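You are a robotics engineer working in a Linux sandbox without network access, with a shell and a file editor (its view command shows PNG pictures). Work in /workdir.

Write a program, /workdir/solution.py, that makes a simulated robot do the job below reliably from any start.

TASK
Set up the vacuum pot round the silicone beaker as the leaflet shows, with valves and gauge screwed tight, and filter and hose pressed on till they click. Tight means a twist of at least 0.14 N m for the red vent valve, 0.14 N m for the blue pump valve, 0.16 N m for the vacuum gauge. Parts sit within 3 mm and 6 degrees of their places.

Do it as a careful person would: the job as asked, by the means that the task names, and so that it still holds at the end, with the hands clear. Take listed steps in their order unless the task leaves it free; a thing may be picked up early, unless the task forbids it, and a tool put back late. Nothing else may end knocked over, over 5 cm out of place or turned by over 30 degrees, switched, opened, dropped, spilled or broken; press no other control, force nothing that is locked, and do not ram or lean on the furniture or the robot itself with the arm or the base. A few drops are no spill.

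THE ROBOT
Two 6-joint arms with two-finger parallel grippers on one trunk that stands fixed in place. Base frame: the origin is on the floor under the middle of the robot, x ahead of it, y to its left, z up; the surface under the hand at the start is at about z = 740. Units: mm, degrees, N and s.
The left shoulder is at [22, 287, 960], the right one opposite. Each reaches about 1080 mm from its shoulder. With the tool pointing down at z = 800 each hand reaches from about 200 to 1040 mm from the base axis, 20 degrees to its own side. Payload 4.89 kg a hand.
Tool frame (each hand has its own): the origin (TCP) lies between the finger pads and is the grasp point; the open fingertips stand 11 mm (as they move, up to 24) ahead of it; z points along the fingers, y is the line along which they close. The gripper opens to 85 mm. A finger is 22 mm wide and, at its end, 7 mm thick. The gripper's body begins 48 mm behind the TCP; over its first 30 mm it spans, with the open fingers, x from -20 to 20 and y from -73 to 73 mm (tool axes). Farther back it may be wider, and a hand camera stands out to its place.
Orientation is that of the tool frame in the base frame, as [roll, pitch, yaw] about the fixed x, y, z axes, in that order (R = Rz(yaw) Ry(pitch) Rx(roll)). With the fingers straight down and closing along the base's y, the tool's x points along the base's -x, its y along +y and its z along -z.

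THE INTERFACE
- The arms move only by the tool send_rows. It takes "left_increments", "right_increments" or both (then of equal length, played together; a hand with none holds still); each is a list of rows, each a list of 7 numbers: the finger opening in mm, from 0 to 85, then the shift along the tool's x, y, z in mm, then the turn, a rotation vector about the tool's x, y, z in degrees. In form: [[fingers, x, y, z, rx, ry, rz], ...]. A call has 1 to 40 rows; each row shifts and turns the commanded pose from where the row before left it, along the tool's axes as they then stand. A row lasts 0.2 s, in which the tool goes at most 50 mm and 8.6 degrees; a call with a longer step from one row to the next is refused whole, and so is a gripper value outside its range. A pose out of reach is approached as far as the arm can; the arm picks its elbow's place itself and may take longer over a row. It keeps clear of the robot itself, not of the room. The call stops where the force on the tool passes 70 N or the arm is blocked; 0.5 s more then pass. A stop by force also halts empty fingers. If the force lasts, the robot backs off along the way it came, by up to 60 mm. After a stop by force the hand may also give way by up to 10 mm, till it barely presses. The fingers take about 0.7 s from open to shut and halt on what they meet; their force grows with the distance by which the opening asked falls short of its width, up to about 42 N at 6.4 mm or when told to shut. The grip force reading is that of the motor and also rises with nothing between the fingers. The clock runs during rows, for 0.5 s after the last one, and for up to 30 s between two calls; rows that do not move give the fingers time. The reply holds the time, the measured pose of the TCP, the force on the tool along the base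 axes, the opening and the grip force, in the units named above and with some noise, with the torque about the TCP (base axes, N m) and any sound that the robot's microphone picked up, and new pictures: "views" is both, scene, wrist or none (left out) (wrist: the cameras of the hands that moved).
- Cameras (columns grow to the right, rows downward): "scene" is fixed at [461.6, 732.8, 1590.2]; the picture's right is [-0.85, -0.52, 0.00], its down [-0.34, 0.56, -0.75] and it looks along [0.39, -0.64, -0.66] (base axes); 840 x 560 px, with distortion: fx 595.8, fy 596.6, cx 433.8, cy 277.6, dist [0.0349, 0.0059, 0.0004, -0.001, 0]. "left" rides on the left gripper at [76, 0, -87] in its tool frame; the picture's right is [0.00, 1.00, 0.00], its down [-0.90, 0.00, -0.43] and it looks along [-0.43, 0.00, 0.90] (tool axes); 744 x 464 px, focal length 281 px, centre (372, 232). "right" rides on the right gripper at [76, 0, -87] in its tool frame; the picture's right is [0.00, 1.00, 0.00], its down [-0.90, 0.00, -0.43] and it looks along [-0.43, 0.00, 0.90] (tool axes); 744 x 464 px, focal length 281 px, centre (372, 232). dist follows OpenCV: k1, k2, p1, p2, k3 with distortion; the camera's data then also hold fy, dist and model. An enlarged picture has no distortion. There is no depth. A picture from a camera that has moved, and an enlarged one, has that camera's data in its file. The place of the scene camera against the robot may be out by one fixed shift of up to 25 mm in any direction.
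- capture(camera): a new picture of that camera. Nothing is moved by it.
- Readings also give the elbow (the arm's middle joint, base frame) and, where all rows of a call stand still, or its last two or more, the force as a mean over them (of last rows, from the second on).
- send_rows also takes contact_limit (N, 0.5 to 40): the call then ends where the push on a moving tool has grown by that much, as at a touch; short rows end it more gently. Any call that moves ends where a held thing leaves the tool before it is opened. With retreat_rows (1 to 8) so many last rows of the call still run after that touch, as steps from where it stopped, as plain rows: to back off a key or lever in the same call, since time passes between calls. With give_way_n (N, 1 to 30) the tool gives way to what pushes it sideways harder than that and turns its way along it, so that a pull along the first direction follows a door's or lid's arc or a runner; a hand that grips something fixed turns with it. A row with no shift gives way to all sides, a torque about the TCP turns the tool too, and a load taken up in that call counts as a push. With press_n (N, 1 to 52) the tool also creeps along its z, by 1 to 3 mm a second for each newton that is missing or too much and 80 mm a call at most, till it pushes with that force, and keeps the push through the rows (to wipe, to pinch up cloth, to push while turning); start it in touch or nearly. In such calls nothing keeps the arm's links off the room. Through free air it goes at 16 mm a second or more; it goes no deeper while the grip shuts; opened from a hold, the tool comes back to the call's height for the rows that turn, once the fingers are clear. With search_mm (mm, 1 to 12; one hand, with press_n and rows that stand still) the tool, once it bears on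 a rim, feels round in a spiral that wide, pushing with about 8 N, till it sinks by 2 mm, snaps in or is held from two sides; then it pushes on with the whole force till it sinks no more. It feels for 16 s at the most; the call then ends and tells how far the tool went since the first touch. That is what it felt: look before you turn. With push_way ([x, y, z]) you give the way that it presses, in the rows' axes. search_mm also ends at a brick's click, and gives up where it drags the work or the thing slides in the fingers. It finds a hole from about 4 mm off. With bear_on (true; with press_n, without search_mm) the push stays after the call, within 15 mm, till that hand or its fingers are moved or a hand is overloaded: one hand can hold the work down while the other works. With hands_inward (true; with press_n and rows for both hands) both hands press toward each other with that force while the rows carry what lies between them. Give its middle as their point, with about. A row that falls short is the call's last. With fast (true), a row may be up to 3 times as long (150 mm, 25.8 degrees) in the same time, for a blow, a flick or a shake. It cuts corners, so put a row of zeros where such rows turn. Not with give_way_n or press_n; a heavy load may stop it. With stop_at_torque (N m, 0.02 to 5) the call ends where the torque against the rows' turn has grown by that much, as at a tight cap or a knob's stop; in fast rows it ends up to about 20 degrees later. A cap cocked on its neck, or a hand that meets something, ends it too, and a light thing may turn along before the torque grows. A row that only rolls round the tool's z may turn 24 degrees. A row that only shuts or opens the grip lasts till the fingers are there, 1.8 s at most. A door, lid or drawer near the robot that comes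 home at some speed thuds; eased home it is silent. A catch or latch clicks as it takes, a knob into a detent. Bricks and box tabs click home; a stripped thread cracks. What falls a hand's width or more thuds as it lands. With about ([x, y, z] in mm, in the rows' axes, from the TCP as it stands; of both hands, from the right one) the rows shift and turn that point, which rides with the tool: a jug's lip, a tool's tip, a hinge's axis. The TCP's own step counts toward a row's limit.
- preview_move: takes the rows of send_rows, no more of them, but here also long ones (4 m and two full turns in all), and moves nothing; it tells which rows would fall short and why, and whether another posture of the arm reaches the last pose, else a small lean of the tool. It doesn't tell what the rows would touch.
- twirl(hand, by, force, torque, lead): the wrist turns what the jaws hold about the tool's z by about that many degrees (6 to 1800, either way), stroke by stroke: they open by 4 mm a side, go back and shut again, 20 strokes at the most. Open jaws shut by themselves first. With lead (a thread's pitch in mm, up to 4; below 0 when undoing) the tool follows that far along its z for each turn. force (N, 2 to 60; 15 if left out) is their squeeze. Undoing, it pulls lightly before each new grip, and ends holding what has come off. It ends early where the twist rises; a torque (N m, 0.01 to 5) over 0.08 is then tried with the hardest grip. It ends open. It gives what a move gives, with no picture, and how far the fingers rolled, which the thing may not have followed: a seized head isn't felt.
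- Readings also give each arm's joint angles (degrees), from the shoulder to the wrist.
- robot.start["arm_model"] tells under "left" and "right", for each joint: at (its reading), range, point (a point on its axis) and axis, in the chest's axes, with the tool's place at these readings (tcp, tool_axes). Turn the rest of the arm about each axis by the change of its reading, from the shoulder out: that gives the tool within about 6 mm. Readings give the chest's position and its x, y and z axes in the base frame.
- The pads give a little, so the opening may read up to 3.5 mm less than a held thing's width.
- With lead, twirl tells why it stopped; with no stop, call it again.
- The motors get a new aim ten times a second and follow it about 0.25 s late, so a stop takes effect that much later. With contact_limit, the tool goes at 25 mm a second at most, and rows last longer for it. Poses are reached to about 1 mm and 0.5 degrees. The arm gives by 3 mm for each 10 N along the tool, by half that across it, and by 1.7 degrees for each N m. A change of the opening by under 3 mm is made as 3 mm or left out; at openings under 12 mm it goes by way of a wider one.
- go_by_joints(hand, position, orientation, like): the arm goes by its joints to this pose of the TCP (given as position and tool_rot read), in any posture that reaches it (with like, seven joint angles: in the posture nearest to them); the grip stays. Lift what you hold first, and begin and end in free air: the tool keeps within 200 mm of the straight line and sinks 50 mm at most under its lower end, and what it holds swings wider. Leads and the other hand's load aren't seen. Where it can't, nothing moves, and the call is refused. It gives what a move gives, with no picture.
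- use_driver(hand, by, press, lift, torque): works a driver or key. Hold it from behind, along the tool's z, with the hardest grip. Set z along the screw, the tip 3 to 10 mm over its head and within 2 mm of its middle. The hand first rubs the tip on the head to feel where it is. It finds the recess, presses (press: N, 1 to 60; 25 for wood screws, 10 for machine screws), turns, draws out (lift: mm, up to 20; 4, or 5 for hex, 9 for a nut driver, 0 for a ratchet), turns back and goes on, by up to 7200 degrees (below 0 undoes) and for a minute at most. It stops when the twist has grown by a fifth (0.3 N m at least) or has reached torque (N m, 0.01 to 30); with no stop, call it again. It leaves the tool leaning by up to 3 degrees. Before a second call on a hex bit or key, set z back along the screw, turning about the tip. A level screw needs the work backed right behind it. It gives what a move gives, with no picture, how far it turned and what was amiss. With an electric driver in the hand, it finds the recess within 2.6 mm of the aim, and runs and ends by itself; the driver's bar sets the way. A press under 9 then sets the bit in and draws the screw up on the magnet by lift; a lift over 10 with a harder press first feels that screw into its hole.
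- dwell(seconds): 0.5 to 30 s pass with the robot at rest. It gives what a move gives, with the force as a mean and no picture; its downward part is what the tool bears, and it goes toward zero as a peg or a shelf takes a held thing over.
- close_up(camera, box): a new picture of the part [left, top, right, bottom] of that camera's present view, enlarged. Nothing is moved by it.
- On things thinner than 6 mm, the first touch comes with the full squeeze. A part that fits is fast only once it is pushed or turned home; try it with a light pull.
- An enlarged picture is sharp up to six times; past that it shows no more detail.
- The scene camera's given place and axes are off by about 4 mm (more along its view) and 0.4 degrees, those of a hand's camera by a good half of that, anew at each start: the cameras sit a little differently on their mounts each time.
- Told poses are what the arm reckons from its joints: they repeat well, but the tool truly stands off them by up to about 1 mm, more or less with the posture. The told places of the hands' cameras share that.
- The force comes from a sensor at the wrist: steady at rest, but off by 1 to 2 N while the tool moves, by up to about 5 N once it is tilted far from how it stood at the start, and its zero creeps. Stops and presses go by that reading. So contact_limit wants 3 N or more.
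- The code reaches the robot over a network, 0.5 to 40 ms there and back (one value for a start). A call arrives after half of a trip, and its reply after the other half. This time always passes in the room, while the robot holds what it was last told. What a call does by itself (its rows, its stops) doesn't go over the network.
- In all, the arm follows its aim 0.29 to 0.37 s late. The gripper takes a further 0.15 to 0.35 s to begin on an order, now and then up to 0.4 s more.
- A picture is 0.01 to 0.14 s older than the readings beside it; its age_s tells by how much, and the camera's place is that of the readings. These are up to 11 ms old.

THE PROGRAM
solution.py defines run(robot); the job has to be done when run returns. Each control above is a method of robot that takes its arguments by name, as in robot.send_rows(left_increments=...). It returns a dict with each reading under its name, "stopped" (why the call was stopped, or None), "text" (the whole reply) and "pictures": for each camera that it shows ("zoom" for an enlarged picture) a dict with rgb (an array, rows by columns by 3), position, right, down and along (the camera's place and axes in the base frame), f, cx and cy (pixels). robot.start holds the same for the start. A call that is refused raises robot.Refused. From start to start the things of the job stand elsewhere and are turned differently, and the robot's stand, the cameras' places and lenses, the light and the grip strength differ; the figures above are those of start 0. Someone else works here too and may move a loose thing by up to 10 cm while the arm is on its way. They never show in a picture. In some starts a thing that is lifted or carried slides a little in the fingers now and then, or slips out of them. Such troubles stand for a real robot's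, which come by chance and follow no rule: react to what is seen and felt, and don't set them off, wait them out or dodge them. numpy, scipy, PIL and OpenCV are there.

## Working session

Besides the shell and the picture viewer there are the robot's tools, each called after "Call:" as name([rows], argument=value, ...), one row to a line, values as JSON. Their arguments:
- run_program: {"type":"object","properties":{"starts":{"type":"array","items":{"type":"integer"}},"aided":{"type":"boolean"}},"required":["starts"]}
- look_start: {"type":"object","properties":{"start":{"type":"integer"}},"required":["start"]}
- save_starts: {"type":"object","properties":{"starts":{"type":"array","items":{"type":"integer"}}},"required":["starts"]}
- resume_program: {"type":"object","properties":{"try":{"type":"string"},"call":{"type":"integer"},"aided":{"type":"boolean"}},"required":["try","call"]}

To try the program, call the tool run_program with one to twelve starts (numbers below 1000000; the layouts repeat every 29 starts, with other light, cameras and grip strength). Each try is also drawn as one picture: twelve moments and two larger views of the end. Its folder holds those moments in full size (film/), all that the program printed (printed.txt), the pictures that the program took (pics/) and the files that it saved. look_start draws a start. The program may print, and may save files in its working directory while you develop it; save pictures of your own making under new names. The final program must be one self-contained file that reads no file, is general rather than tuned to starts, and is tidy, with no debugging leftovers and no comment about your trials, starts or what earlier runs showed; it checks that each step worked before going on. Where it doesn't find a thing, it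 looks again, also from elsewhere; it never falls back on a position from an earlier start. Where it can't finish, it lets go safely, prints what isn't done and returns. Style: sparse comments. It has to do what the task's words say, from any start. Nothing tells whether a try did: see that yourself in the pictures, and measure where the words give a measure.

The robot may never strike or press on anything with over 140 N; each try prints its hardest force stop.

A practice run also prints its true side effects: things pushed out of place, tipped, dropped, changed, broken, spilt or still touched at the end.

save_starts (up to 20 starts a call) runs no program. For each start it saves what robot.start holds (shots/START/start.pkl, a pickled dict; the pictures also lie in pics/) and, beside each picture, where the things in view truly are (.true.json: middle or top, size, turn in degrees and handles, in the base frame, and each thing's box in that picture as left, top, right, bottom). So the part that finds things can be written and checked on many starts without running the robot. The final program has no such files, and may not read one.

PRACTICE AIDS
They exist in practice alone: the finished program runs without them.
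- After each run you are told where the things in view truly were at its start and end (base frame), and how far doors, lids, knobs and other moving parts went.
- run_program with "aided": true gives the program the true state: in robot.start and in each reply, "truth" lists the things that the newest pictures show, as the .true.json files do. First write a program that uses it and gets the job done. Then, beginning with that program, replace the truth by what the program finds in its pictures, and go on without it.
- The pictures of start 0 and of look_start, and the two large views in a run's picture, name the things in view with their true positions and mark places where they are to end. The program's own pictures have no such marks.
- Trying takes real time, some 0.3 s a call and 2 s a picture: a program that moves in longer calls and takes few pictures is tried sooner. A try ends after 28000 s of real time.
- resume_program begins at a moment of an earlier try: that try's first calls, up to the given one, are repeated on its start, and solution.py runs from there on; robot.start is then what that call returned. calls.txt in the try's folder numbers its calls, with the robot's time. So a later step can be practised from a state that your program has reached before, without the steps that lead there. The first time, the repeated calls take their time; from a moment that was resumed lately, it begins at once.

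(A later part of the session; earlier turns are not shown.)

```bash
cd /workdir && cat src/g_*
```

```text
# ---------------------------------------------------------------- planning

STANDOFF, SHORT_STANDOFF, LIFT = 50.0, 30.0, 30.0
SWING = 8
HOSE_REACH = 460.0


@dataclass
class Hold:
    """Where along a part's axis the pads go, how low their tips reach, and the part's width there."""
    at: float
    floor: float
    width: float
    opening: float
    squeeze: float = 0.0


VALVE_STANDING, VALVE_LYING = Hold(27, 17, 26.8, 42), Hold(26, 2.5, 26.8, 42)
STANDING_HOLDS = {
    "beaker": Hold(70, 52, 55, 72, 50), "gasket": Hold(11, 4, 18, 36), "lid": Hold(27, 18.5, 31.4, 50),
    "red valve": VALVE_STANDING, "blue valve": VALVE_STANDING, "gauge": Hold(29, 21, 46.6, 62),
    "filter": Hold(12, 4, 18.7, 34), "coupler": Hold(20, 8, 18.7, 34)}
LYING_HOLDS = {
    "beaker": Hold(62, 15, 54, 72, 49), "red valve": VALVE_LYING, "blue valve": VALVE_LYING, "gauge": Hold(29, 5, 46.6, 62),
    "filter": Hold(13, 2.5, 18.7, 32), "coupler": Hold(10.3, 2.5, 18.7, 32)}


@dataclass
class Grasp:
    """The tool's pose in the part's resting frame."""
    tool: np.ndarray
    hold: Hold
    cost: float


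@dataclass
class Plan:
    cost: float
    arm: Arm = None
    grasp: Grasp = None
    goal: np.ndarray = None
    final: bool = True


def pinch(R, point, floor, width):
    """The tool's pose with the pads' middle through point and their lowest corner at the height floor."""
    depth = (point[2] - floor - 11 * abs(R[2, 0])) / -R[2, 2]
    return pose(R, point + (depth - fingertip(width)) * R[:, 2])


def grasps_of(name, T):
    if stands(T):
        hold = STANDING_HOLDS[name]
        directions = range(0, 360, 180 if name == "coupler" else 15)
        for towards, lean, offset in product(directions, (0, 15, 30), (88, -88) if name == "gasket" else (0,)):
            point = hold.at * Z + offset * heading(towards + 90)
            yield Grasp(pinch(leaning(towards, lean), point, hold.floor, hold.width), hold, lean / 25)
        return
    across, size = LYING_HOLDS[name], height_of(name)
    axis, foot = T[:3, 2] @ resting(T)[:3, :3], foot_height(name, T[:3, :3])
    lengthways = Hold(size / 2, across.floor, size, size + 16)
    for towards, lean, high in product((0, 180, 90, -90), (0, 15, 30, 45), (True, False)):
        hold = lengthways if towards % 180 else across
        if (lean or high) and (hold is across or name in LYING):
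            point = hold.at * axis - 18 * (1 / np.cos(np.radians(lean)) - 1) * heading(towards) * (name in LYING)
            tool = pinch(leaning(towards, lean, high), point, max(hold.floor - foot, point[2] - 16), hold.width)
            cost = (hold is lengthways) + (45 - lean) / 90
            yield Grasp(tool, hold, cost)
            for slide in (0, -9, 9) if hold is VALVE_LYING else (0,):
                yield Grasp(shifted(tool, slide * axis), replace(hold, opening=hold.width + 7), cost + 1.5 + abs(slide) / 6)


class Planner:
    def __init__(self, scene, arms):
        self.scene, self.arms = scene, arms
        self.failed, self.tried = [], []

    def room(self, arm, without=()):
        other = next(each for each in self.arms if each is not arm)
        return Room(self.scene.table, np.vstack([self.scene.spheres(without), other.spheres(other.parking)]))

    def effort(self, arm, tools, room, opening, lift, standoff=STANDOFF):
        """The cost of working at each of these poses; inf where the arm can't."""
        needed = tools, backed(tools, standoff / 2), backed(tools, standoff), shifted(tools, lift * Z)
        cost = sum(map(arm.strain, needed)) / 4
        for T in needed:
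            left = np.isfinite(cost)
            if left.any():
                gap = arm.clearance(T[left], room, opening, tips_to_table=20)
                cost[left] += np.where(gap > 1.0, 2 / gap.clip(1.0, 25), np.inf)
        return cost

    def clutter_cost(self, tool, opening):
        """How much hose or other low things lie under the fingers."""
        local = apply(np.linalg.inv(tool), self.scene.low)
        local = local[np.linalg.norm(local, axis=1) < 150]
        local[:, 1] = abs(local[:, 1])
        boxes = hand_boxes(opening)
        gaps = box_distance(local[:, None], boxes[:, 0], boxes[:, 1]).min(1)
        return min(15.0, 0.7 * ramp(-gaps, -4, 2).sum())

    def picks(self, name, T):
        """Ways to take the part from this pose, the best first."""
        grasps, found = list(grasps_of(name, T)), []
        for arm in self.arms:
            room = self.room(arm, [name])
            for opening in {grasp.hold.opening for grasp in grasps}:
                group = [grasp for grasp in grasps if grasp.hold.opening == opening]
                tools = resting(T) @ np.array([grasp.tool for grasp in group])
                for grasp, tool, cost in zip(group, tools, self.effort(arm, tools, room, opening, 70)):
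                    if np.isfinite(cost):
                        tried = sum(length((tool - other)[:3] * [40, 40, 40, 1]) < 25 for other in self.failed)
                        found.append(Plan(cost + grasp.cost + 3 * tried + self.clutter_cost(tool, opening), arm, grasp))
        return sorted(found, key=lambda plan: plan.cost)

    def goal_for(self, arm, name, start, T, opening, goals, costs, bound=np.inf):
        """The best of the goals for a part that is at T when the tool is at start."""
        tools = goals @ np.linalg.inv(T) @ start
        costs = costs + np.linalg.norm(turn_vector(tools[:, :3, :3] @ start[:3, :3].T), axis=1) / 360
        camera_height = tools[:, 2, :3] @ CAMERA_PLACE
        left = np.flatnonzero((costs < bound) & (tools[:, 2, 2] < 0.1) & (camera_height > -5))
        if not len(left):
            return np.inf, None
        room = self.room(arm, [name])
        costs = costs[left] + self.effort(arm, tools[left], room, opening, hover_of(name))
        for cost, i in sorted(zip(costs, left)):
            if cost < bound and (name != "coupler" or self.leads_hose(arm, room, start, T, goals[i])):
                return cost, goals[i]
        return np.inf, None

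    def leads_hose(self, arm, room, start, T, goal):
        """Whether the coupler can go from T to the goal without a loop in the hose."""
        swing, in_hand = wrap(azimuth(goal[:3, 0]) - azimuth(T[:3, 0])), np.linalg.inv(start) @ T
        start, end = shifted(start, LIFT * Z), shifted(goal @ np.linalg.inv(in_hand), hover_of("coupler") * Z)
        rolls = arm.solve(between(start, end, 15, 5))[0][:, 5]
        if abs(swing) > 170 or abs(self.scene.winding(T) + swing) > 125 or abs(np.diff(rolls)).max(initial=0) > 90:
            return False
        return arm.route(start, end, self.hose_detours(arm, start, end)[:12], room, 20, spheres_of("coupler", in_hand), False) is not None

    def hose_detours(self, arm, start, goal):
        """Stops for the coupler that don't pull on the hose and that draw it out from under the pot's handle."""
        scene, rising = self.scene, goal[2, 3] >= start[2, 3]
        turns = between(*((start, goal) if rising else (goal, start)), 15, 5)[:, :3, :3]
        low, high = sorted((start[:3, 3], goal[:3, 3]), key=lambda point: point[2])
        root, pot = scene.hose_root(), scene.poses["pot"][:3, 3]
        bottom, top = scene.table + 60, max(high[2], scene.table + 60)
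        places = np.vstack([low] + [low + distance * heading(np.arange(0, 360, 30)) for distance in (60, 120, 180, 240)])
        places[:, 2] = top
        ways = np.linalg.norm(places[:, None] - [low, high, root], axis=2)
        costs = (ways[:, 0] + ways[:, 1]) / 150 + (ways[:, 2] - max(length(low - root), length(high - root), HOSE_REACH)).clip(0) / 10
        beside = scene.hose[np.linalg.norm((scene.hose - pot)[:, :2], axis=1) < 130] - pot
        if len(beside):
            costs += 2 * ramp((pot - places) @ heading(azimuth(beside.mean(0))), -190, -100)
        found = []
        for first, last, height in [*product((0, 0.5), (0.5, 1), [bottom]), (0, 0, top), (0.5, 0.5, top), (1, 1, top)]:
            shares = np.int32(np.linspace(first, last, 5) * (len(turns) - 1))
            climbs = pose(turns[shares], places[:, None] - np.linspace(top - height, 0, 5)[:, None] * Z)
            strains = arm.strain(climbs.reshape(-1, 4, 4)).reshape(-1, 5).mean(1)
            found += zip(costs + strains + 0.3 * (height == top), climbs[:, [0, -1] if rising else [-1, 0]])
        direct = [[]] if length((high - low)[:2]) < 60 else []
        return direct + [list(stops) for cost, stops in sorted(found, key=lambda way: way[0]) if np.isfinite(cost)]

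    def move(self, name, T, goals, costs, bound=np.inf):
        """The best way to bring the part from T to one of the goals."""
        chosen = Plan(bound)
        for pick in self.picks(name, T):
            cost, goal = self.goal_for(pick.arm, name, resting(T) @ pick.grasp.tool, T, pick.grasp.hold.opening,
                                       goals, costs + pick.cost, chosen.cost)
            if cost < chosen.cost:
                chosen = replace(pick, cost=cost, goal=goal)
        return chosen

    def seats(self, name):
        """The poses in which the part may go on, and what speaks against each."""
        yaws = np.arange(0.0, 360, 15)
        costs = 0 * yaws
        if name == "lid":
            handles = azimuth(self.scene.poses["pot"][:3, 0]) + np.array([0, 180])
            wanted = azimuth(self.scene.hose_root() - self.scene.seat(name)) - 15
            yaws = handles[np.argsort(abs(wrap(handles - wanted)))[:1]]
            costs = np.zeros(1)
        elif name == "coupler":
            yaws = yaws[abs(wrap(yaws - 90)) > 20] + azimuth(self.scene.poses["lid"][:3, 1])
            span = self.scene.hose_root() - self.scene.seat(name)
            astray = abs(wrap(yaws - azimuth(span)))
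            costs = np.r_[0, 0.7 + astray[1:] / 90] + (length(span) + 0.9 * astray - HOSE_REACH - 40).clip(0) / 20
        return upright(self.scene.seat(name), yaws), costs

    def free_spots(self, name):
        """Bare places on the table among the things, each with room round it."""
        scene = self.scene
        spheres = scene.spheres([name])
        points = np.float32([T[:2, 3] for T in scene.poses.values()] + scene.first_places)
        cells = np.zeros(GRID.shape[:2], np.uint8)
        cv2.fillConvexPoly(cells, cv2.convexHull(np.int32((points - GRID[0, 0, :2]) / CELL)[:, ::-1].copy()), 1)
        free = 1 - cv2.morphologyEx(np.uint8(scene.busy), cv2.MORPH_OPEN, disc(2))
        for x, y, _, radius in spheres:
            cv2.circle(free, (round((y - GRID[0, 0, 1]) / CELL), round((x - GRID[0, 0, 0]) / CELL)), round(radius / CELL), 0, -1)
        spare = CELL * cv2.distanceTransform(free, cv2.DIST_L2, 5) * cv2.erode(cells, disc(24)) - max(radius_of(name), height_of(name) / 2)
        reach = np.min([distances_from(arm.base) for arm in self.arms], 0)
        away = distances_from(scene.poses[name][:3, 3])
        if name == "coupler":
            spare *= distances_from(scene.hose_root()) < HOSE_REACH
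        values = 400 + spare.clip(0, 50) - 0.2 * (reach - 700).clip(0) - (0.3 if name == "coupler" else 0.1) * away
        return peaks(values * (spare > 8), scene.table, 0, 8, apart=80)

    @staticmethod
    def put_downs(name, T, spot):
        """Poses at a spot on the table for a part that rests as in T; one that has fallen over is raised."""
        tilt, hinge = angle_between(T[:3, 2], Z), resting(T)[:3, 1]
        rises = [0] if stands(T) or name in LYING else [tilt - new for new in (0, *TILTS[name]) if new < tilt - 10]
        return [laid(name, turn(yaw * Z) @ turn(-rise * hinge) @ T[:3, :3], spot, height_of(name) / 2)
                for rise in rises for yaw in range(0, 360, 45)]

    def bring(self, name):
        """A plan that brings the part to its seat or, failing that, to a better place on the table."""
        T, seats = self.scene.poses[name], self.seats(name)
        chosen, detour = self.move(name, T, *seats), 6.0 if name == "coupler" else 4.0
        for spot in self.free_spots(name) if chosen.cost > detour + 2 else ():
            for goal in self.put_downs(name, T, spot):
                first = self.move(name, T, goal[None], np.array([detour]), chosen.cost)
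                if first.arm and distance_between(name, T, goal) > 25:
                    # The hose turns the coupler part of the way back.
                    back = 0.35 * (name == "coupler") * wrap(azimuth(T[:3, 0]) - azimuth(goal[:3, 0]))
                    left = about(middle_of(name, goal), back * Z) @ goal
                    total = first.cost + abs(back) / 40 + self.move(name, left, *seats, min(3 * detour, chosen.cost - first.cost)).cost
                    if total < chosen.cost - 0.01:
                        chosen = replace(first, cost=total, final=False)
            if chosen.cost < detour + 4:
                break
        if not chosen.arm:
            self.scene.doubt = T[:2, 3]
            raise Trouble(f"no way to take the {name}")
        return chosen

    def stroke(self, name, tool_at, opening, counts):
        """The arm and its best run of clear poses clockwise round the part, as from the part's foot."""
        runs, round_axis = [], upright(0 * Z, np.arange(0.0, -720, -SWING))
        for arm, lean in product(self.arms, (0, 12, 25)):
            tools = round_axis @ tool_at(lean)
            cost = self.effort(arm, shifted(tools, self.scene.poses[name][:3, 3]), self.room(arm, [name]), opening, 10, SHORT_STANDOFF)
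            cost += 0.3 * arm.parked + lean / 8 + self.tried.count((name, arm, lean))
            for count in counts:
                means = np.convolve(cost, np.ones(count), "valid") / count
                first = means.argmin()
                runs.append((means[first] + counts[0] / count, arm, lean, tools[first:first + count]))
        cost, arm, lean, tools = min(runs, key=lambda run: run[0])
        self.tried.append((name, arm, lean))
        if not np.isfinite(cost):
            raise Trouble(f"no way to get at the {name}")
        return arm, tools


def hover_of(name):
    return 125.0 if name == "beaker" else 70.0
```

```bash
cd /workdir && sed -n 1,300p src/h_*
```

```text
# ---------------------------------------------------------------- the job

SURVEY_HEIGHT = 1290.0
VIEWPOINTS = [(740, 460), (740, 230), (740, -30), (740, -260), (820, -130), (650, -130), (650, 110), (820, 110), (680, 350)]
PITCH, FREE_TURN = 1.35, 950  # the thread runs free for at least this many degrees
TWISTS = {"red valve": 0.22, "blue valve": 0.22, "gauge": 0.24}
PUSH_FITS = ("filter", "coupler")


@dataclass
class Landing:
    rest: float  # height of the part's foot over its seat when it is just set on
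    missed: float  # and when it has missed
    sink: float  # this far below a miss it is surely on
    spacing: float
    beside: float = 0.0  # this far off the middle it surely stands on top of the stud or nipple


LANDINGS = {"beaker": Landing(0, 9.5, 5.2, 2.2), "gasket": Landing(0, 7, 3.8, 2.2), "lid": Landing(0, 7, 3.8, 2.2),
            **dict.fromkeys(TWISTS, Landing(4.2, 7.8, 2.0, 1.3, 3.5)), **dict.fromkeys(PUSH_FITS, Landing(3, 14, 2.4, 2.0, 7))}


@dataclass
class Held:
    name: str
    arm: Arm
    hold: Hold
    in_hand: np.ndarray
    origin: np.ndarray
    shown: np.ndarray = None

    @property
    def pose(self):
        return self.arm.pose @ self.in_hand

    def tool_for(self, T):
        return T @ np.linalg.inv(self.in_hand)

    def fit(self, view, T):
        """Fits the part with the freedom that it has between the pads."""
        tool, axis, small = self.arm.pose, T[:3, 2], self.name in LYING
        across, pivot = tool[:3, 1], apply(tool, (fingertip(self.hold.width) - 7) * Z)
        sight = unit(pivot - view.eye)
        along = unit(np.cross(across, axis)) if abs(across @ axis) < 0.7 else tool[:3, 0]
        if small:  # too small to show its distance
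            along = unit(np.cross(across, sight if abs(sight @ axis) > 0.87 else along))
        frame = np.c_[along, across, np.cross(along, across)]

        def fitted(T, play):
            spread = [play, 0.5, 0.2, 0.5, 0.4 * play, 0.5] if small else [play, 0.5, play, 2 if self.name == "gasket" else 0.5, 1.5 * play, 2]
            return fit_solids([view], SHAPES[self.name], T, spread, frame, pivot=pivot)

        near, far = fitted(fitted(T, 1.2).pose, 1.2), fitted(fitted(T, 5).pose, 1.2)
        return far if far.score > near.score + 0.04 else near


class Job:
    def __init__(self, robot):
        self.arms = [Arm(robot, "left"), Arm(robot, "right")]
        self.cameras = {arm: Camera(arm) for arm in self.arms}
        self.scene = Scene()
        self.planner = Planner(self.scene, self.arms)
        self.held, self.done, self.clicked = None, [], {}

    # -------- moving

    def route(self, arm, goal):
        scene, other, opening = self.scene, self.other(arm), max(arm.opening, arm.width)
        room = Room(SURVEY_HEIGHT - 280, other.spheres(other.aim))
        if scene.low is not None:
            room = Room(scene.table, np.vstack([scene.spheres(), room.spheres]))
        if len(arm.load) and self.held.name == "coupler":
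            return arm.route(arm.aim, goal, self.planner.hose_detours(arm, arm.aim, goal), room, opening, arm.load, False)
        return arm.route(arm.aim, goal, arm.detours(arm.aim, goal, room.table, len(arm.load)), room, opening, arm.load)

    def other(self, arm):
        return self.arms[1 - self.arms.index(arm)]

    def run_path(self, arm, path):
        if path is None:
            raise Trouble(f"no clear way for the {arm.name} arm")
        if not arm.play(path):
            raise Trouble(f"the {arm.name} arm stopped: {arm.reply['stopped']}")
        arm.settle()

    def park(self, arm):
        if not arm.parked:
            self.run_path(arm, self.route(arm, arm.parking))

    def go(self, arm, goal):
        self.park(self.other(arm))
        self.run_path(arm, self.route(arm, goal))

    def let_go(self, arm, opening, standoff=STANDOFF):
        arm.grip(opening)
        arm.load, self.held = NO_SPHERES, None
        arm.line(backed(arm.aim, standoff), 12)
        arm.settle()

    # -------- looking

    def look_down(self, arm, eye, like):
        """Brings the empty hand's camera to eye, looking straight down, with the hand turned about as given."""
        self.park(self.other(arm))
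        turns = np.array([leaning(towards, 25) for towards in range(0, 360, 15)])
        tools = pose(turns, eye - turns @ CAMERA_PLACE)
        costs = arm.strain(tools) + np.linalg.norm(turn_vector(turns @ like[:3, :3].T), axis=1) / 60
        for i in np.argsort(costs)[:min(4, np.isfinite(costs).sum())]:
            path = self.route(arm, tools[i])
            if path is not None:
                self.run_path(arm, path)
                return True
        return False

    def view_from(self, x, y):
        arm = self.arms[0 if y > 100 else 1]
        arm.opening, camera = 85.0, self.cameras[arm]
        if not self.look_down(arm, np.array([x, y, SURVEY_HEIGHT]), arm.parking):
            return camera, None
        if not camera.calibrated:
            camera.calibrate()
        return camera, camera.look()

    def survey(self):
        """Finds the table, the parts and what else is in the way."""
        scene, views = self.scene, []
        for count, (x, y) in enumerate(2 * VIEWPOINTS):
            if count >= 4 and all(map(scene.sure_of, SHAPES)) or count >= len(VIEWPOINTS) and len(scene.poses) == len(SHAPES):
                break
            camera, view = self.view_from(x, y)
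            if view is not None:
                views.append(view)
                scene.table = scene.table or table_height(camera, view)
                if scene.table:
                    scene.find(camera, view, SHAPES)
        if "pot" not in scene.poses:
            raise Trouble("the pot wasn't found")
        scene.measure_table(views)
        scene.first_places = [T[:2, 3] for T in scene.poses.values()]
        scene.note_clutter(views)

    def views_near(self, place):
        for x, y in sorted(VIEWPOINTS, key=lambda point: length(place - point)):
            camera, view = self.view_from(x, y)
            if view is not None:
                yield camera, view

    def review(self, place):
        """Takes a new look at what lies round a place."""
        scene = self.scene
        for camera, view in self.views_near(place):
            names = [name for name in scene.loose() if length(scene.poses[name][:2, 3] - place) < 200]
            for name in names:
                scene.note(name, fit_resting([view], name, scene.poses[name], scene.things([name])))
            scene.find(camera, view, names)
            return scene.note_clutter([view], 300)

    def seek(self, name):
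        """Looks for a lost part from above, first where it was last."""
        scene = self.scene
        for camera, view in self.views_near(scene.last_places.get(name, scene.poses["pot"][:2, 3])):
            scene.find(camera, view, [name])
            if scene.sure_of(name):
                return
        if name not in scene.poses:
            raise Lost(f"the {name} wasn't found")

    def locate(self, arm, name):
        """Looks closely at a loose part before it is taken."""
        scene, camera = self.scene, self.cameras[arm]
        expected, others = scene.poses[name], scene.things([name])
        view = camera.look(points_round(name, expected, 12))
        rise = 2.0 if radius_of(name) > 25 else 0.5
        fit = fit_resting([view], name, fit_resting([view], name, expected, others, rise=rise).pose, others, shift=2, rise=rise)
        if fit.score < (CLEAR if name in LYING else SURE):
            fit = best([fit, scene.search(camera, camera.look(), name, scene.table, others)])
        if fit.score < LIKELY:
            scene.forget(name)
            raise Moved(f"the {name} is gone from its place")
        if radius_of(name) > 25 and fit.score > SURE:
            scene.raise_table(np.clip(0.7 * (fit.pose[2, 3] - scene.table), -3, 3))
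        scene.note(name, fit)
        if distance_between(name, expected, fit.pose) > 9:
            raise Moved(f"the {name} has moved")
        return fit.pose

    def see_held(self, view):
        """Follows the part if it has slid in the fingers since it last showed."""
        held = self.held
        before = held.arm.pose @ held.shown
        fit = held.fit(view, before)
        if fit.score < LIKELY:
            raise Trouble(f"the {held.name} doesn't show as it should in the fingers")
        points = SPHERES[held.name][:, :3]
        old, new = apply(before, points), apply(fit.pose, points)
        slide = np.linalg.norm(view.project(new) - view.project(old), axis=1) * view.depth(old) / view.focal
        if slide[view.sees(old, hand=False)].max(initial=0) > (1.6 if held.name in LYING else 1.0):
            shown = np.linalg.inv(held.arm.pose) @ fit.pose
            held.in_hand, held.shown = shown @ np.linalg.inv(held.shown) @ held.in_hand, shown
            held.arm.load = spheres_of(held.name, held.in_hand)

    def see_support(self, name, views):
        """Measures where the part's seat is."""
        scene, (support, place) = self.scene, SEATS[name]
        in_view = [(SHAPES[self.held.name], self.held.pose)] if self.held else []
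        base = "lid" if name in PUSH_FITS else support
        if name == "lid" and self.held:
            fit = fit_solids(views, GASKET_UNDER_LID, scene.poses[base], [3, 3, 0.5, 0, 0, 0], others=in_view)
            fit.score *= 1.4
        else:
            riders = [rider for rider in TWISTS if rider in self.done and base == "lid"]
            solids = SHAPES[base] + [replace(solid, a=solid.a + SEATS[rider][1], b=solid.b + SEATS[rider][1])
                                     for rider in riders for solid in SHAPES[rider]]
            fit = fit_solids(views, solids, scene.poses[base], [3, 3, 1, 0, 0, 3 * (base != "gasket")],
                             others=scene.things([base, *riders]) + in_view, pivot=scene.poses[base][:3, 3])
        if fit.score < 0.3:
            return False
        scene.note(base, fit)
        if base == "lid":
            T = scene.poses[support]
            near = [solid for solid in SHAPES[support] if length((solid.a - place)[:2]) < 1 and solid.rb < 30]
            fit = fit_solids(views, near, T, [0.7, 0.7, 0.5, 0, 0, 0], others=scene.things([support]) + in_view)
            if fit.score > LIKELY:
                scene.note(support, fit)
        return True

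    def find_stack(self, camera, view):
        """Searches the view for the pot, by what lies on top of it."""
        scene = self.scene
        top = next(name for name in ("lid", "gasket", "pot") if name == "pot" or name in scene.built)
        old = scene.poses[top]
        in_view = [(SHAPES[self.held.name], self.held.pose)] if self.held else []
        fit = scene.search(camera, view, top, old[2, 3], in_view)
        if fit.score < LIKELY:
            return False
        scene.note("pot", Fit(fit.pose @ np.linalg.inv(old) @ scene.poses["pot"], fit.score))
        if top == "gasket":
            guesses = [upright(scene.poses["pot"][:3, 3], yaw) for yaw in range(0, 180, 4)]
            scene.poses["pot"] = best_guess(view, "pot", guesses, scene.things(["pot"]) + in_view).pose
        return True

    def seek_stack(self):
        if not any(self.find_stack(camera, view) for camera, view in self.views_near(self.scene.poses["pot"][:2, 3])):
            raise Lost("the pot wasn't found")

    def inspect(self, name, views):
        """Checks that the part sits on its seat, and notes it as built if so."""
        scene, rest, missed = self.scene, LANDINGS[name].rest, LANDINGS[name].missed
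        if name != "gasket" and not self.see_support(name, views):
            raise Trouble(f"what the {name} sits on doesn't show")
        seat, others = scene.seat(name), scene.things([name])
        fit = fit_resting(views, name, scene.poses[name], others, shift=2, rise=2.5)
        offset = fit.pose[:3, 3] - seat
        highest = missed + 2 if name in TWISTS else (rest + missed) / 2 + 1
        sits = fit.score > 0.3 and length(offset[:2]) < (6 if radius_of(name) > 80 else 4) and offset[2] < highest
        if name in scene.built:
            scene.built.remove(name)
        if not sits:
            scene.note(name, fit) if fit.score > LIKELY else scene.forget(name)
            raise Trouble(f"the {name} doesn't sit right")
        height = np.clip(offset[2], 0, rest)
        level = upright(np.r_[middle_of(name, fit.pose)[:2], seat[2] + height], azimuth(fit.pose[:3, 0]))
        scene.note(name, fit_resting(views, name, level, others, shift=1))
        scene.built.append(name)

    # -------- handling

    def take(self, name, plan):
        scene, arm, hold = self.scene, plan.arm, plan.grasp.hold
        arm.opening = hold.opening
        self.go(arm, backed(resting(scene.poses[name]) @ plan.grasp.tool, STANDOFF))
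        T = self.locate(arm, name)
        tool = resting(T) @ plan.grasp.tool
        self.planner.failed.append(tool)
        self.reach(arm, tool)
        if not -4 < arm.grip(hold.squeeze) - hold.width < 2.5:
            self.let_go(arm, hold.opening)
            scene.doubt = T[:2, 3]
            raise Trouble(f"the grip on the {name} has the wrong width")
        view = self.cameras[arm].look(points_round(name, T, 12))
        fit = fit_resting([view], name, T, shift=2, rise=0.2)
        T = fit.pose if fit.score > LIKELY else T
        self.held = Held(name, arm, hold, np.linalg.inv(arm.pose) @ T, T)
        self.held.shown = np.linalg.inv(arm.pose) @ self.held.fit(view, T).pose
        arm.load = spheres_of(name, self.held.in_hand)
        scene.forget(name)
        arm.sounds = ""
        arm.line(shifted(arm.aim, LIFT * Z), 8)
        self.check_grip()

    def reach(self, arm, tool):
        """Goes in along the fingers, feeling for anything in the way."""
        start = arm.aim
        stops = [start, backed(tool, length((start - tool)[:3, 3]) - 8), backed(tool, 12), tool]
        arm.play(np.concatenate([between(A, B, step, 3) for A, B, step in zip(stops, stops[1:], (4, 4, 2))]), contact_limit=6)
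        if length((arm.pose - tool)[:3, 3]) > 3:
            arm.line(stops[1], 12)
            self.scene.doubt = tool[:2, 3]
```

```bash
cd /workdir && sed -n 300,560p src/h_*; cat dev/trace.py; cat dev/drop.py dev/drop1.py; cat mk.sh
```

```text
            self.scene.doubt = tool[:2, 3]
            raise Trouble("something is in the fingers' way")

    def check_grip(self):
        if not self.holding():
            raise Trouble(f"the {self.held.name} has left the fingers")

    def holding(self):
        held = self.held
        return held.arm.width > held.hold.width - 4 and "left the tool" not in held.arm.reply["text"]

    def carry(self, T):
        self.go(self.held.arm, self.held.tool_for(T))
        self.check_grip()

    def lower(self, T, limit=4.5):
        """Lowers the held part towards T till it bears; tells how far above T it is then."""
        self.held.arm.line(self.held.tool_for(T), 1.2, contact_limit=limit)
        self.check_grip()
        return self.held.pose[2, 3] - T[2, 3]

    def put_down(self, goal):
        held, scene = self.held, self.scene
        self.carry(shifted(goal, LIFT * Z))
        self.see_held(self.cameras[held.arm].look(points_round(held.name, held.pose, 12)))
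        held.arm.line(held.tool_for(shifted(goal, 8 * Z)), 4, contact_limit=6)
        self.lower(shifted(goal, -5 * Z))
        scene.note(held.name, Fit(goal, SURE))
        held.arm.grip(held.hold.width + 4)  # so close, the pads keep it from rolling off
        held.arm.rest(5)
        self.let_go(held.arm, held.hold.opening)
        if held.name == "coupler":
            scene.doubt = goal[:2, 3]

    def hover(self, name, goal):
        """Brings the held part just over its seat, by sight. Returns its pose on the seat."""
        held, scene = self.held, self.scene
        arm, camera = held.arm, self.cameras[held.arm]
        for _ in range(3):
            self.carry(shifted(goal, hover_of(name) * Z))
            views = [camera.look()]
            self.see_held(views[0])
            if self.see_support(name, views):
                break
            if not self.find_stack(camera, views[0]):
                scene.stack_lost = True
                raise Trouble("the pot is gone from its place")
            cost, goal = self.planner.goal_for(arm, name, arm.pose, held.pose, held.hold.opening, *self.planner.seats(name))
            if not np.isfinite(cost):
                raise Trouble(f"no way to put the {name} on")
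        else:
            raise Trouble(f"what the {name} goes on doesn't show")
        goal = pose(goal[:3, :3], scene.seat(name))
        arm.line(held.tool_for(shifted(goal, (hover_of(name) - 10) * Z)), 5)
        if not arm.line(held.tool_for(shifted(goal, (LANDINGS[name].missed + 9) * Z)), 5, contact_limit=8):
            raise Trouble(f"the {name} has met something on its way down")
        arm.settle()
        views.append(camera.look(np.vstack([points_round(name, T, 15) for T in (held.pose, goal)])))
        self.see_held(views[1])
        self.see_support(name, views)
        return pose(goal[:3, :3], scene.seat(name))

    def touch(self, T, above, below):
        """Brings the held part over T and lowers it till it bears; tells its height over T."""
        arm, start = self.held.arm, self.held.tool_for(shifted(T, above * Z))
        clear = shifted(arm.aim, max(0, start[2, 3] - arm.aim[2, 3]) * Z)
        arm.play(np.concatenate([between(arm.aim, clear, 3, 3), between(clear, start, 3, 3)]))
        return self.lower(shifted(T, -below * Z)) - below

    def set_on(self, name, goal):
        """Lowers the held part onto its seat, feeling round if it misses."""
        landing, goal = LANDINGS[name], self.hover(name, goal)
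        sight = azimuth(goal[:3, 3] - apply(self.held.arm.pose, CAMERA_PLACE))
        along, across, missed = heading(sight), heading(sight + 90), landing.missed
        if landing.beside:
            missed = self.touch(shifted(goal, landing.beside * across), missed + 9, 6)
        below = landing.missed - landing.rest + 5 - missed
        for i, j in sorted(product(range(-3, 4), repeat=2), key=lambda step: np.hypot(step[0] + 0.1, 1.6 * step[1]))[:21]:
            if self.touch(shifted(goal, landing.spacing * (i * along + j * across)), missed + 4, below) < missed - landing.sink:
                return
        raise Trouble(f"the {name} doesn't go on")

    def push_on(self, arm):
        """Pushes the held part down its nipple, which leads it sideways."""
        home = arm.pose[2, 3] - (self.held.pose[2, 3] - self.scene.seat(self.held.name)[2])
        for limit, depth in ((10, 2), (25, 11)):
            arm.line(pose(arm.aim[:3, :3], np.r_[arm.pose[:2, 3], arm.aim[2, 3]]))
            if not arm.clicked:
                arm.line(shifted(arm.aim, (home - depth - arm.aim[2, 3]) * Z), 1.0, contact_limit=limit)

    def put_on(self, name):
        """Takes the part from the table and leaves it on its seat."""
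        scene = self.scene
        if name not in scene.poses:
            self.seek(name)
        if scene.doubt is not None:
            self.review(scene.doubt)
            scene.doubt = None
        plan = self.planner.bring(name)
        self.take(name, plan)
        if not plan.final:
            self.put_down(plan.goal)
            self.planner.failed.pop()
            raise Moved(f"the {name} now lies where it is easier to take")
        arm, held = plan.arm, self.held
        self.set_on(name, plan.goal)
        if name in PUSH_FITS:
            self.push_on(arm)
            self.clicked[name] = arm.clicked
        scene.note(name, Fit(upright(scene.seat(name) + LANDINGS[name].rest * Z, azimuth(held.pose[:3, 0])), SURE))
        scene.built.append(name)
        self.let_go(arm, held.hold.opening)
        if name not in (*TWISTS, *PUSH_FITS):
            self.look_over(arm, name)

    def look_over(self, arm, name):
        scene, camera = self.scene, self.cameras[arm]
        views = [camera.look()]
        if self.look_down(arm, scene.seat(name) + (height_of(name) + 190) * Z, arm.aim):
            views.append(camera.look(points_round("pot", shifted(scene.poses["pot"], 90 * Z), 10)))
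        self.inspect(name, views)

    def press(self, name):
        """Pushes the part home with the shut fingertips."""
        top = height_of(name) * Z

        def tool_at(lean):
            R = leaning(0, lean)
            return pose(R, top - R @ [-8 * (lean > 0), 0, fingertip(0)])

        arm, (tool,) = self.planner.stroke(name, tool_at, 0, [1])
        arm.opening = 0.0
        self.go(arm, backed(shifted(tool, self.scene.poses[name][:3, 3]), SHORT_STANDOFF))
        if not self.see_support(name, [self.cameras[arm].look()]):
            raise Trouble(f"what the {name} sits on doesn't show")
        tool = shifted(tool, self.scene.poses[name][:3, 3])
        arm.line(shifted(tool, 8 * Z), 8)
        arm.sounds = ""
        arm.line(shifted(tool, -18 * Z), 1.0, contact_limit=38)
        arm.play(np.concatenate([between(arm.aim, shifted(tool, 8 * Z), 8, 3), between(shifted(tool, 8 * Z), backed(tool, SHORT_STANDOFF), 8, 3)]))
        self.clicked[name] = arm.clicked
        if not arm.clicked:
            arm.opening = 85.0
            self.look_over(arm, name)
            raise Trouble(f"the {name} hasn't clicked")

    def screw(self, name):
        """Turns the part down, stroke by stroke, till the wrist feels the twist asked for."""
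        scene, hold = self.scene, STANDING_HOLDS[name]
        arm, tools = self.planner.stroke(name, lambda lean: pinch(leaning(0, lean), hold.at * Z, hold.floor, hold.width),
                                         hold.opening, [31, 25, 19, 13, 7])
        arm.opening, views = hold.opening, []
        for tool in tools[[min(22, len(tools) - 1), 0]]:
            self.go(arm, backed(shifted(tool, scene.poses[name][:3, 3]), SHORT_STANDOFF))
            views.append(self.cameras[arm].look(points_round(name, scene.poses[name], 35)))
        self.inspect(name, views)
        foot, span = scene.poses[name][:3, 3], SWING * (len(tools) - 1)
        tools = shifted(tools, foot)
        self.reach(arm, tools[0])
        for turned in range(0, 2000, span):
            arm.rest()
            zero = arm.reading("wrist_torque")[2]
            if abs(arm.grip(0) - hold.width) > 3:
                self.let_go(arm, hold.opening, SHORT_STANDOFF)
                scene.built.remove(name)
                scene.forget(name)
                raise Trouble(f"the grip on the {name} has the wrong width")
            angles = np.array([a for a in range(0, span + 1, 2) if a % SWING == 0 or turned + a > FREE_TURN])
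            if self.tighten(arm, name, foot, angles, zero):
                scene.poses[name] = upright(np.r_[foot[:2], scene.seat(name)[2]])
                return self.let_go(arm, hold.opening, SHORT_STANDOFF)
            arm.grip(hold.opening)
            reached = np.linalg.norm((tools - arm.aim)[:, :3, :3], axis=(1, 2)).argmin()
            rolls = angle_between(tools[0, :3, 2], -Z) < 1
            arm.play(np.concatenate([between(arm.aim, tools[reached], 5, SWING), tools[reached::-2 if rolls else -1], tools[:1]]))
        self.let_go(arm, hold.opening, SHORT_STANDOFF)
        raise Trouble(f"the {name} doesn't get tight")

    def tighten(self, arm, name, foot, angles, zero):
        """One stroke, bearing down so that the lid stays put; tells whether the twist has reached its aim."""
        stroke = upright(foot - np.outer(1.2 + PITCH * angles / 360, Z), -angles) @ shifted(arm.aim, -foot)
        ran = arm.play(stroke, stop_at_torque=0.08)
        if not ran:
            arm.line(shifted(arm.aim, -2 * Z))
        for count in range(12):
            arm.rest()
            twist = arm.reading("wrist_torque")[2] - zero
            if twist >= TWISTS[name]:
                return True
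            step = about(foot, -np.clip(40 * (TWISTS[name] - twist), 2, 4) * Z) @ arm.aim
            if twist < 0.08 and (ran or count > 3) or not arm.follows(np.array([arm.aim, step])) or not arm.play(step[None]):
                break
        return False

    # -------- the steps

    def recover(self):
        """Empties the hand after a mishap."""
        held, scene = self.held, self.scene
        if held and not self.holding():
            scene.doubt = scene.last_places[held.name] = held.pose[:2, 3]
            held.arm.load, self.held = NO_SPHERES, None
        elif held:
            held.arm.line(shifted(held.arm.aim, 20 * Z), 6)
            self.put_down(held.origin)
        if scene.stack_lost:
            self.seek_stack()
            scene.stack_lost = False

    def mount(self, name):
        failures = 0
        while name not in self.done:
            try:
                self.recover()
                if name not in self.scene.built:
                    self.put_on(name)
                if name in TWISTS:
                    self.screw(name)
                elif name in PUSH_FITS and not self.clicked[name]:
                    self.press(name)
                self.done.append(name)
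            except Trouble as trouble:
                print(f"{name}: {trouble}")
                failures += trouble.weight
                if failures > 12:
                    raise

    def finish(self):
        """Lets go of anything held and takes the hands away."""
        try:
            self.recover()
        except Trouble:
            if self.held:
                self.held.arm.line(shifted(self.held.arm.aim, -300 * Z), 3, contact_limit=5)
                self.let_go(self.held.arm, self.held.hold.opening)
        for arm in self.arms:
            try:
                self.park(arm)
            except Trouble:
                arm.line(backed(arm.aim, STANDOFF), 10, contact_limit=10)


def run(robot):
    job = Job(robot)
    try:
        job.survey()
        for name in SEATS:
            job.mount(name)
    except (Trouble, robot.Refused) as trouble:
        print(f"Stopped, as {trouble}. Not done: {', '.join(name for name in SEATS if name not in job.done)}.")
    job.finish()


# ---- development trace
import time as _time, traceback as _tb, pickle as _pk
np.set_printoptions(precision=1, suppress=True, linewidth=220)
_NAMES={'pot':'vacuum pot','beaker':'silicone beaker','gasket':'rubber gasket','lid':'acrylic lid','red valve':'red vent valve','blue valve':'blue pump valve','gauge':'vacuum gauge','filter':'air filter','coupler':'blue hose coupler'}
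class _R:
    def __init__(s,r): s.r=r; s.start=r.start; s.Refused=r.Refused; s.n=0; s.t=0; s.truth={}; s.f=open('trace.txt','w'); s.g=open('rows.txt','w')
    def log(s,*a): print('[%d %.0f]'%(s.n,s.t),*a,file=s.f,flush=True)
    def __getattr__(s,k):
        def call(**kw):
            r=getattr(s.r,k)(**kw); s.n+=1; s.t=r.get('clock',s.t)
            for t in r.get('truth',None) or []: s.truth[t['name']]=t
            x=[(l[:17]+' touch' if 'as much as was asked' in l else l[:110]) for l in r['text'].split('\n') if k=='send_rows' and not l.startswith(('left_','right_','clock','chest')) and 'joints allow' not in l]
            x=[l for l in x if not l.endswith('touch') or 'contact_limit' not in kw or kw['contact_limit']>5]
            if k=='send_rows':
                a='left' if 'left_increments' in kw else 'right'; R=np.array(kw[a+'_increments'])
                print(s.n,a[0],len(R),'g%.0f'%R[-1,0],R[:,1:].sum(0),'|',np.array(r[a+'_position']),np.array(r[a+'_tool_rot']),'F',np.array(r[a+'_wrist_force']),'T',r[a+'_wrist_torque'],'w',r[a+'_gripper_width'],r[a+'_grasp_force'],file=s.g,flush=True)
            if x:
                a='left' if 'left_increments' in kw else 'right'; s.log('    >',a,x,'F',np.array(r[a+'_wrist_force']),'w',r[a+'_gripper_width'])
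            return r
        return call
def _d(name,T):
    t=_rob.truth.get(_NAMES[name]); m=middle_of(name,T)
    return '%s %s yaw %.0f tilt %.1f'%(name,np.r_[m[:2],T[2,3]],azimuth(T[:3,0 if stands(T) else 2]),angle_between(T[:3,2],Z))+(' TRUE %s %s y%s t%s'%(t['centre'][:2],t['foot_top_z'][0],t['yaw'],t['tilt']) if t else '')
def _wrap(cls,name,after=None,before=None):
    f=getattr(cls,name)
    def g(self,*a,**k):
        b=before(self,*a,**k) if before else None
        try: r=f(self,*a,**k)
        except Trouble as e: _rob.log('  !!',name,e); raise
        if after: after(self,r,b,*a,**k)
        return r
    setattr(cls,name,g)
_last=[None]; _views=[]
_fs=fit_solids
def fit_solids(*a,**k):
    r=_fs(*a,**k); _last.append(r.score); return r
def _sc(n): return ' '.join('%.2f'%x for x in _last[n:])
def _n(self,*a,**k): return len(_last)
def _tool(t): return 'lean %.0f tw %.0f %s'%(angle_between(t[:3,2],-Z),azimuth(-t[:3,2]) if t[2,2]>-.999 else azimuth(-t[:3,0]),'hi' if t[2,0]>=-1e-6 else 'lo')
def _plan(self,p,b,name):
    T=self.scene.poses[name]; a=resting(T)@p.grasp.tool
    _pk.dump(self.scene.__dict__,open('scene%d.pkl'%_rob.n,'wb'))
    _rob.log('PLAN',name,'' if p.final else 'SHUNT %s'%p.goal[:3,3],p.arm.name,'%.1f'%p.cost,'w',p.grasp.hold.width,p.grasp.hold.opening,'pick',_tool(a),'place',_tool(p.goal@np.linalg.inv(T)@a),'yaw %.0f'%azimuth(p.goal[:3,0]))
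_wrap(Planner,'bring',_plan)
_wrap(Planner,'stroke',lambda s,r,b,name,*a:_rob.log('STROKE',name,r[0].name,len(r[1]),_tool(r[1][0])))
def _survey(s,r,b):
    _rob.log('table %.1f'%s.scene.table,[ (c.calibrated,apply(c.mount_error,CAMERA_PLACE)-CAMERA_PLACE) for c in s.cameras.values()])
    for n,T in s.scene.poses.items(): _rob.log('  %.2f'%s.scene.scores[n],_d(n,T))
    _pk.dump(s.scene.__dict__,open('scene.pkl','wb'))
_wrap(Job,'survey',_survey)
_wrap(Job,'locate',lambda s,r,b,arm,name:_rob.log('  locate',_sc(b[0]),'by',(r-b[1])[:3,3],_d(name,r)),lambda s,arm,name:(len(_last),s.scene.poses[name]))
_wrap(Job,'take',lambda s,r,b,name,plan:_rob.log('  took %.2f'%_last[-5],'shown',_hf[0],'w',s.held.arm.width,_d(name,s.held.origin),'F',s.held.arm.reading('wrist_force')))
_hf=[None]
_wrap(Held,'fit',lambda s,r,b,v,T:_hf.__setitem__(0,'%.2f %s %.1f'%(r.score,(r.pose-T)[:3,3]@s.arm.pose[:3,:3],angle_between(r.pose[:3,2],T[:3,2]))))
_wrap(Job,'see_held',lambda s,r,b,v:_rob.log('  held',_hf[0],'' if s.held.in_hand is b else 'SLID',_d(s.held.name,s.held.pose)),lambda s,v:s.held.in_hand)
_wrap(Job,'see_support',lambda s,r,b,name,v:_rob.log('  support',r,_sc(b[0]),'by',s.scene.seat(name)-b[1],'seat',s.scene.seat(name),_d(SEATS[name][0],s.scene.poses[SEATS[name][0]])),lambda s,name,v:(len(_last),s.scene.seat(name)))
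def _low(s,r,b,T,*a):
    h=s.held; _rob.log('  lower',h.pose[:3,3]-(s.scene.seat(h.name) if SEATS[h.name][0] in s.scene.poses else 0),'F',h.arm.reading('wrist_force')-b)
_wrap(Job,'lower',_low,lambda s,*a:s.held.arm.reading('wrist_force'))
_wrap(Job,'inspect',lambda s,r,b,name,v:_rob.log('  inspect',_sc(b),'off',s.scene.poses[name][:3,3]-s.scene.seat(name),_d(name,s.scene.poses[name])),_n)
_wrap(Job,'tighten',lambda s,r,b,arm,name,foot,angles,zero:_rob.log('  stroke',_rob.n-b<5,r,'calls',_rob.n-b,'twist %.2f zero %.2f'%(arm.reading('wrist_torque')[2],zero),'F',arm.reading('wrist_force'),'w',arm.width,_d('lid',s.scene.poses['lid']).split('TRUE')[1]),lambda *a:_rob.n)
for _k in ('review','seek','seek_stack','put_down','press','find_stack'): _wrap(Job,_k,lambda s,r,b,*a,_k=_k:_rob.log('  ok',_k,r))
_wrap(Job,'mount',lambda s,r,b,name:_rob.log('DONE',name,'cpu %.0f'%_time.process_time()))
_po=Job.push_on
def _push(s,arm):
    _po(s,arm); _rob.log('  pushed',arm.clicked,s.held.pose[:3,3]-s.scene.seat(s.held.name),'F',arm.reading('wrist_force'))
Job.push_on=_push
_wrap(Job,'put_on'); _wrap(Job,'screw')
_wrap(Arm,'settle',lambda s,r,b:(_rob.log('    drift',(s.pose-b)[:3,3],turn_vector(s.pose[:3,:3]@b[:3,:3].T)) if length((s.pose-b)[:3,3])>3 else 0),lambda s:s.aim)
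_wrap(Job,'reach',lambda s,r,b,arm,tool:length((arm.pose-tool)[:3,3])>1.2 and _rob.log('  reached',(arm.pose-tool)[:3,3]))
_lk=Camera.look
def _look(self,points=None):
    v=_lk(self,points); _views.append(dict(call=_rob.n,arm=self.arm.name,tool=v.tool,opening=v.opening,err=self.mount_error,tint=self.tint)); _pk.dump(_views,open('views.pkl','wb')); return v
Camera.look=_look
_run=run
def run(robot):
    global _rob
    _rob=_R(robot); _pk.dump(robot.start,open('start.pkl','wb'))
    try: _run(_rob)
    except Exception: _rob.log(_tb.format_exc()); raise
    _rob.log('END cpu %.0f'%_time.process_time())

# ---- forced drops
_dropped=set(); _carry=Job.carry; _rng=[None]
def _drop(s,T):
    h=s.held
    if h.name in DROP and h.name not in _dropped:
        _rng[0]=_rng[0] or np.random.default_rng(int(_rob.start['pictures']['left']['rgb'].sum()))
        _dropped.add(h.name); s.park(s.other(h.arm)); path=s.route(h.arm,h.tool_for(T)); k=int(len(path)*_rng[0].uniform(.1,1))
        h.arm.play(path[:k+1]); _rob.log('DROP',h.name,k,len(path),h.pose[:3,3]); h.arm.grip(min(85,h.hold.width+14)); h.arm.rest(3); h.arm.grip(0); h.arm.settle()
        raise Trouble('dropped')
    _carry(s,T)
Job.carry=_drop
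_mount=Job.mount
def _m(s,name):
    _mount(s,name)
    if name==DROP[-1]: raise Trouble('test over')
Job.mount=_m

# ---- forced drops
_dropped=set(); _carry=Job.carry; _rng=[None]
def _drop(s,T):
    h=s.held
    if h.name in DROP and h.name not in _dropped:
        _rng[0]=_rng[0] or np.random.default_rng(int(_rob.start['pictures']['left']['rgb'].sum()))
        _dropped.add(h.name); s.park(s.other(h.arm)); path=s.route(h.arm,h.tool_for(T)); k=int(len(path)*_rng[0].uniform(.1,1))
        h.arm.play(path[:k+1]); _rob.log('DROP',h.name,k,len(path),h.pose[:3,3]); h.arm.grip(min(85,h.hold.width+14)); h.arm.rest(3); h.arm.grip(0); h.arm.settle()
        raise Trouble('dropped')
    _carry(s,T)
Job.carry=_drop
_mount=Job.mount
def _m(s,name):
    _mount(s,name)
    if name==DROP[-1]: raise Trouble('test over')
Job.mount=_m
DROP=['beaker','gasket','lid']
#!/bin/sh
cd /workdir; cat src/[a-h]_*.py > solution.py; [ "$1" = clean ] || cat dev/trace.py $2 >> solution.py; python -m py_compile solution.py && wc -l solution.py
```

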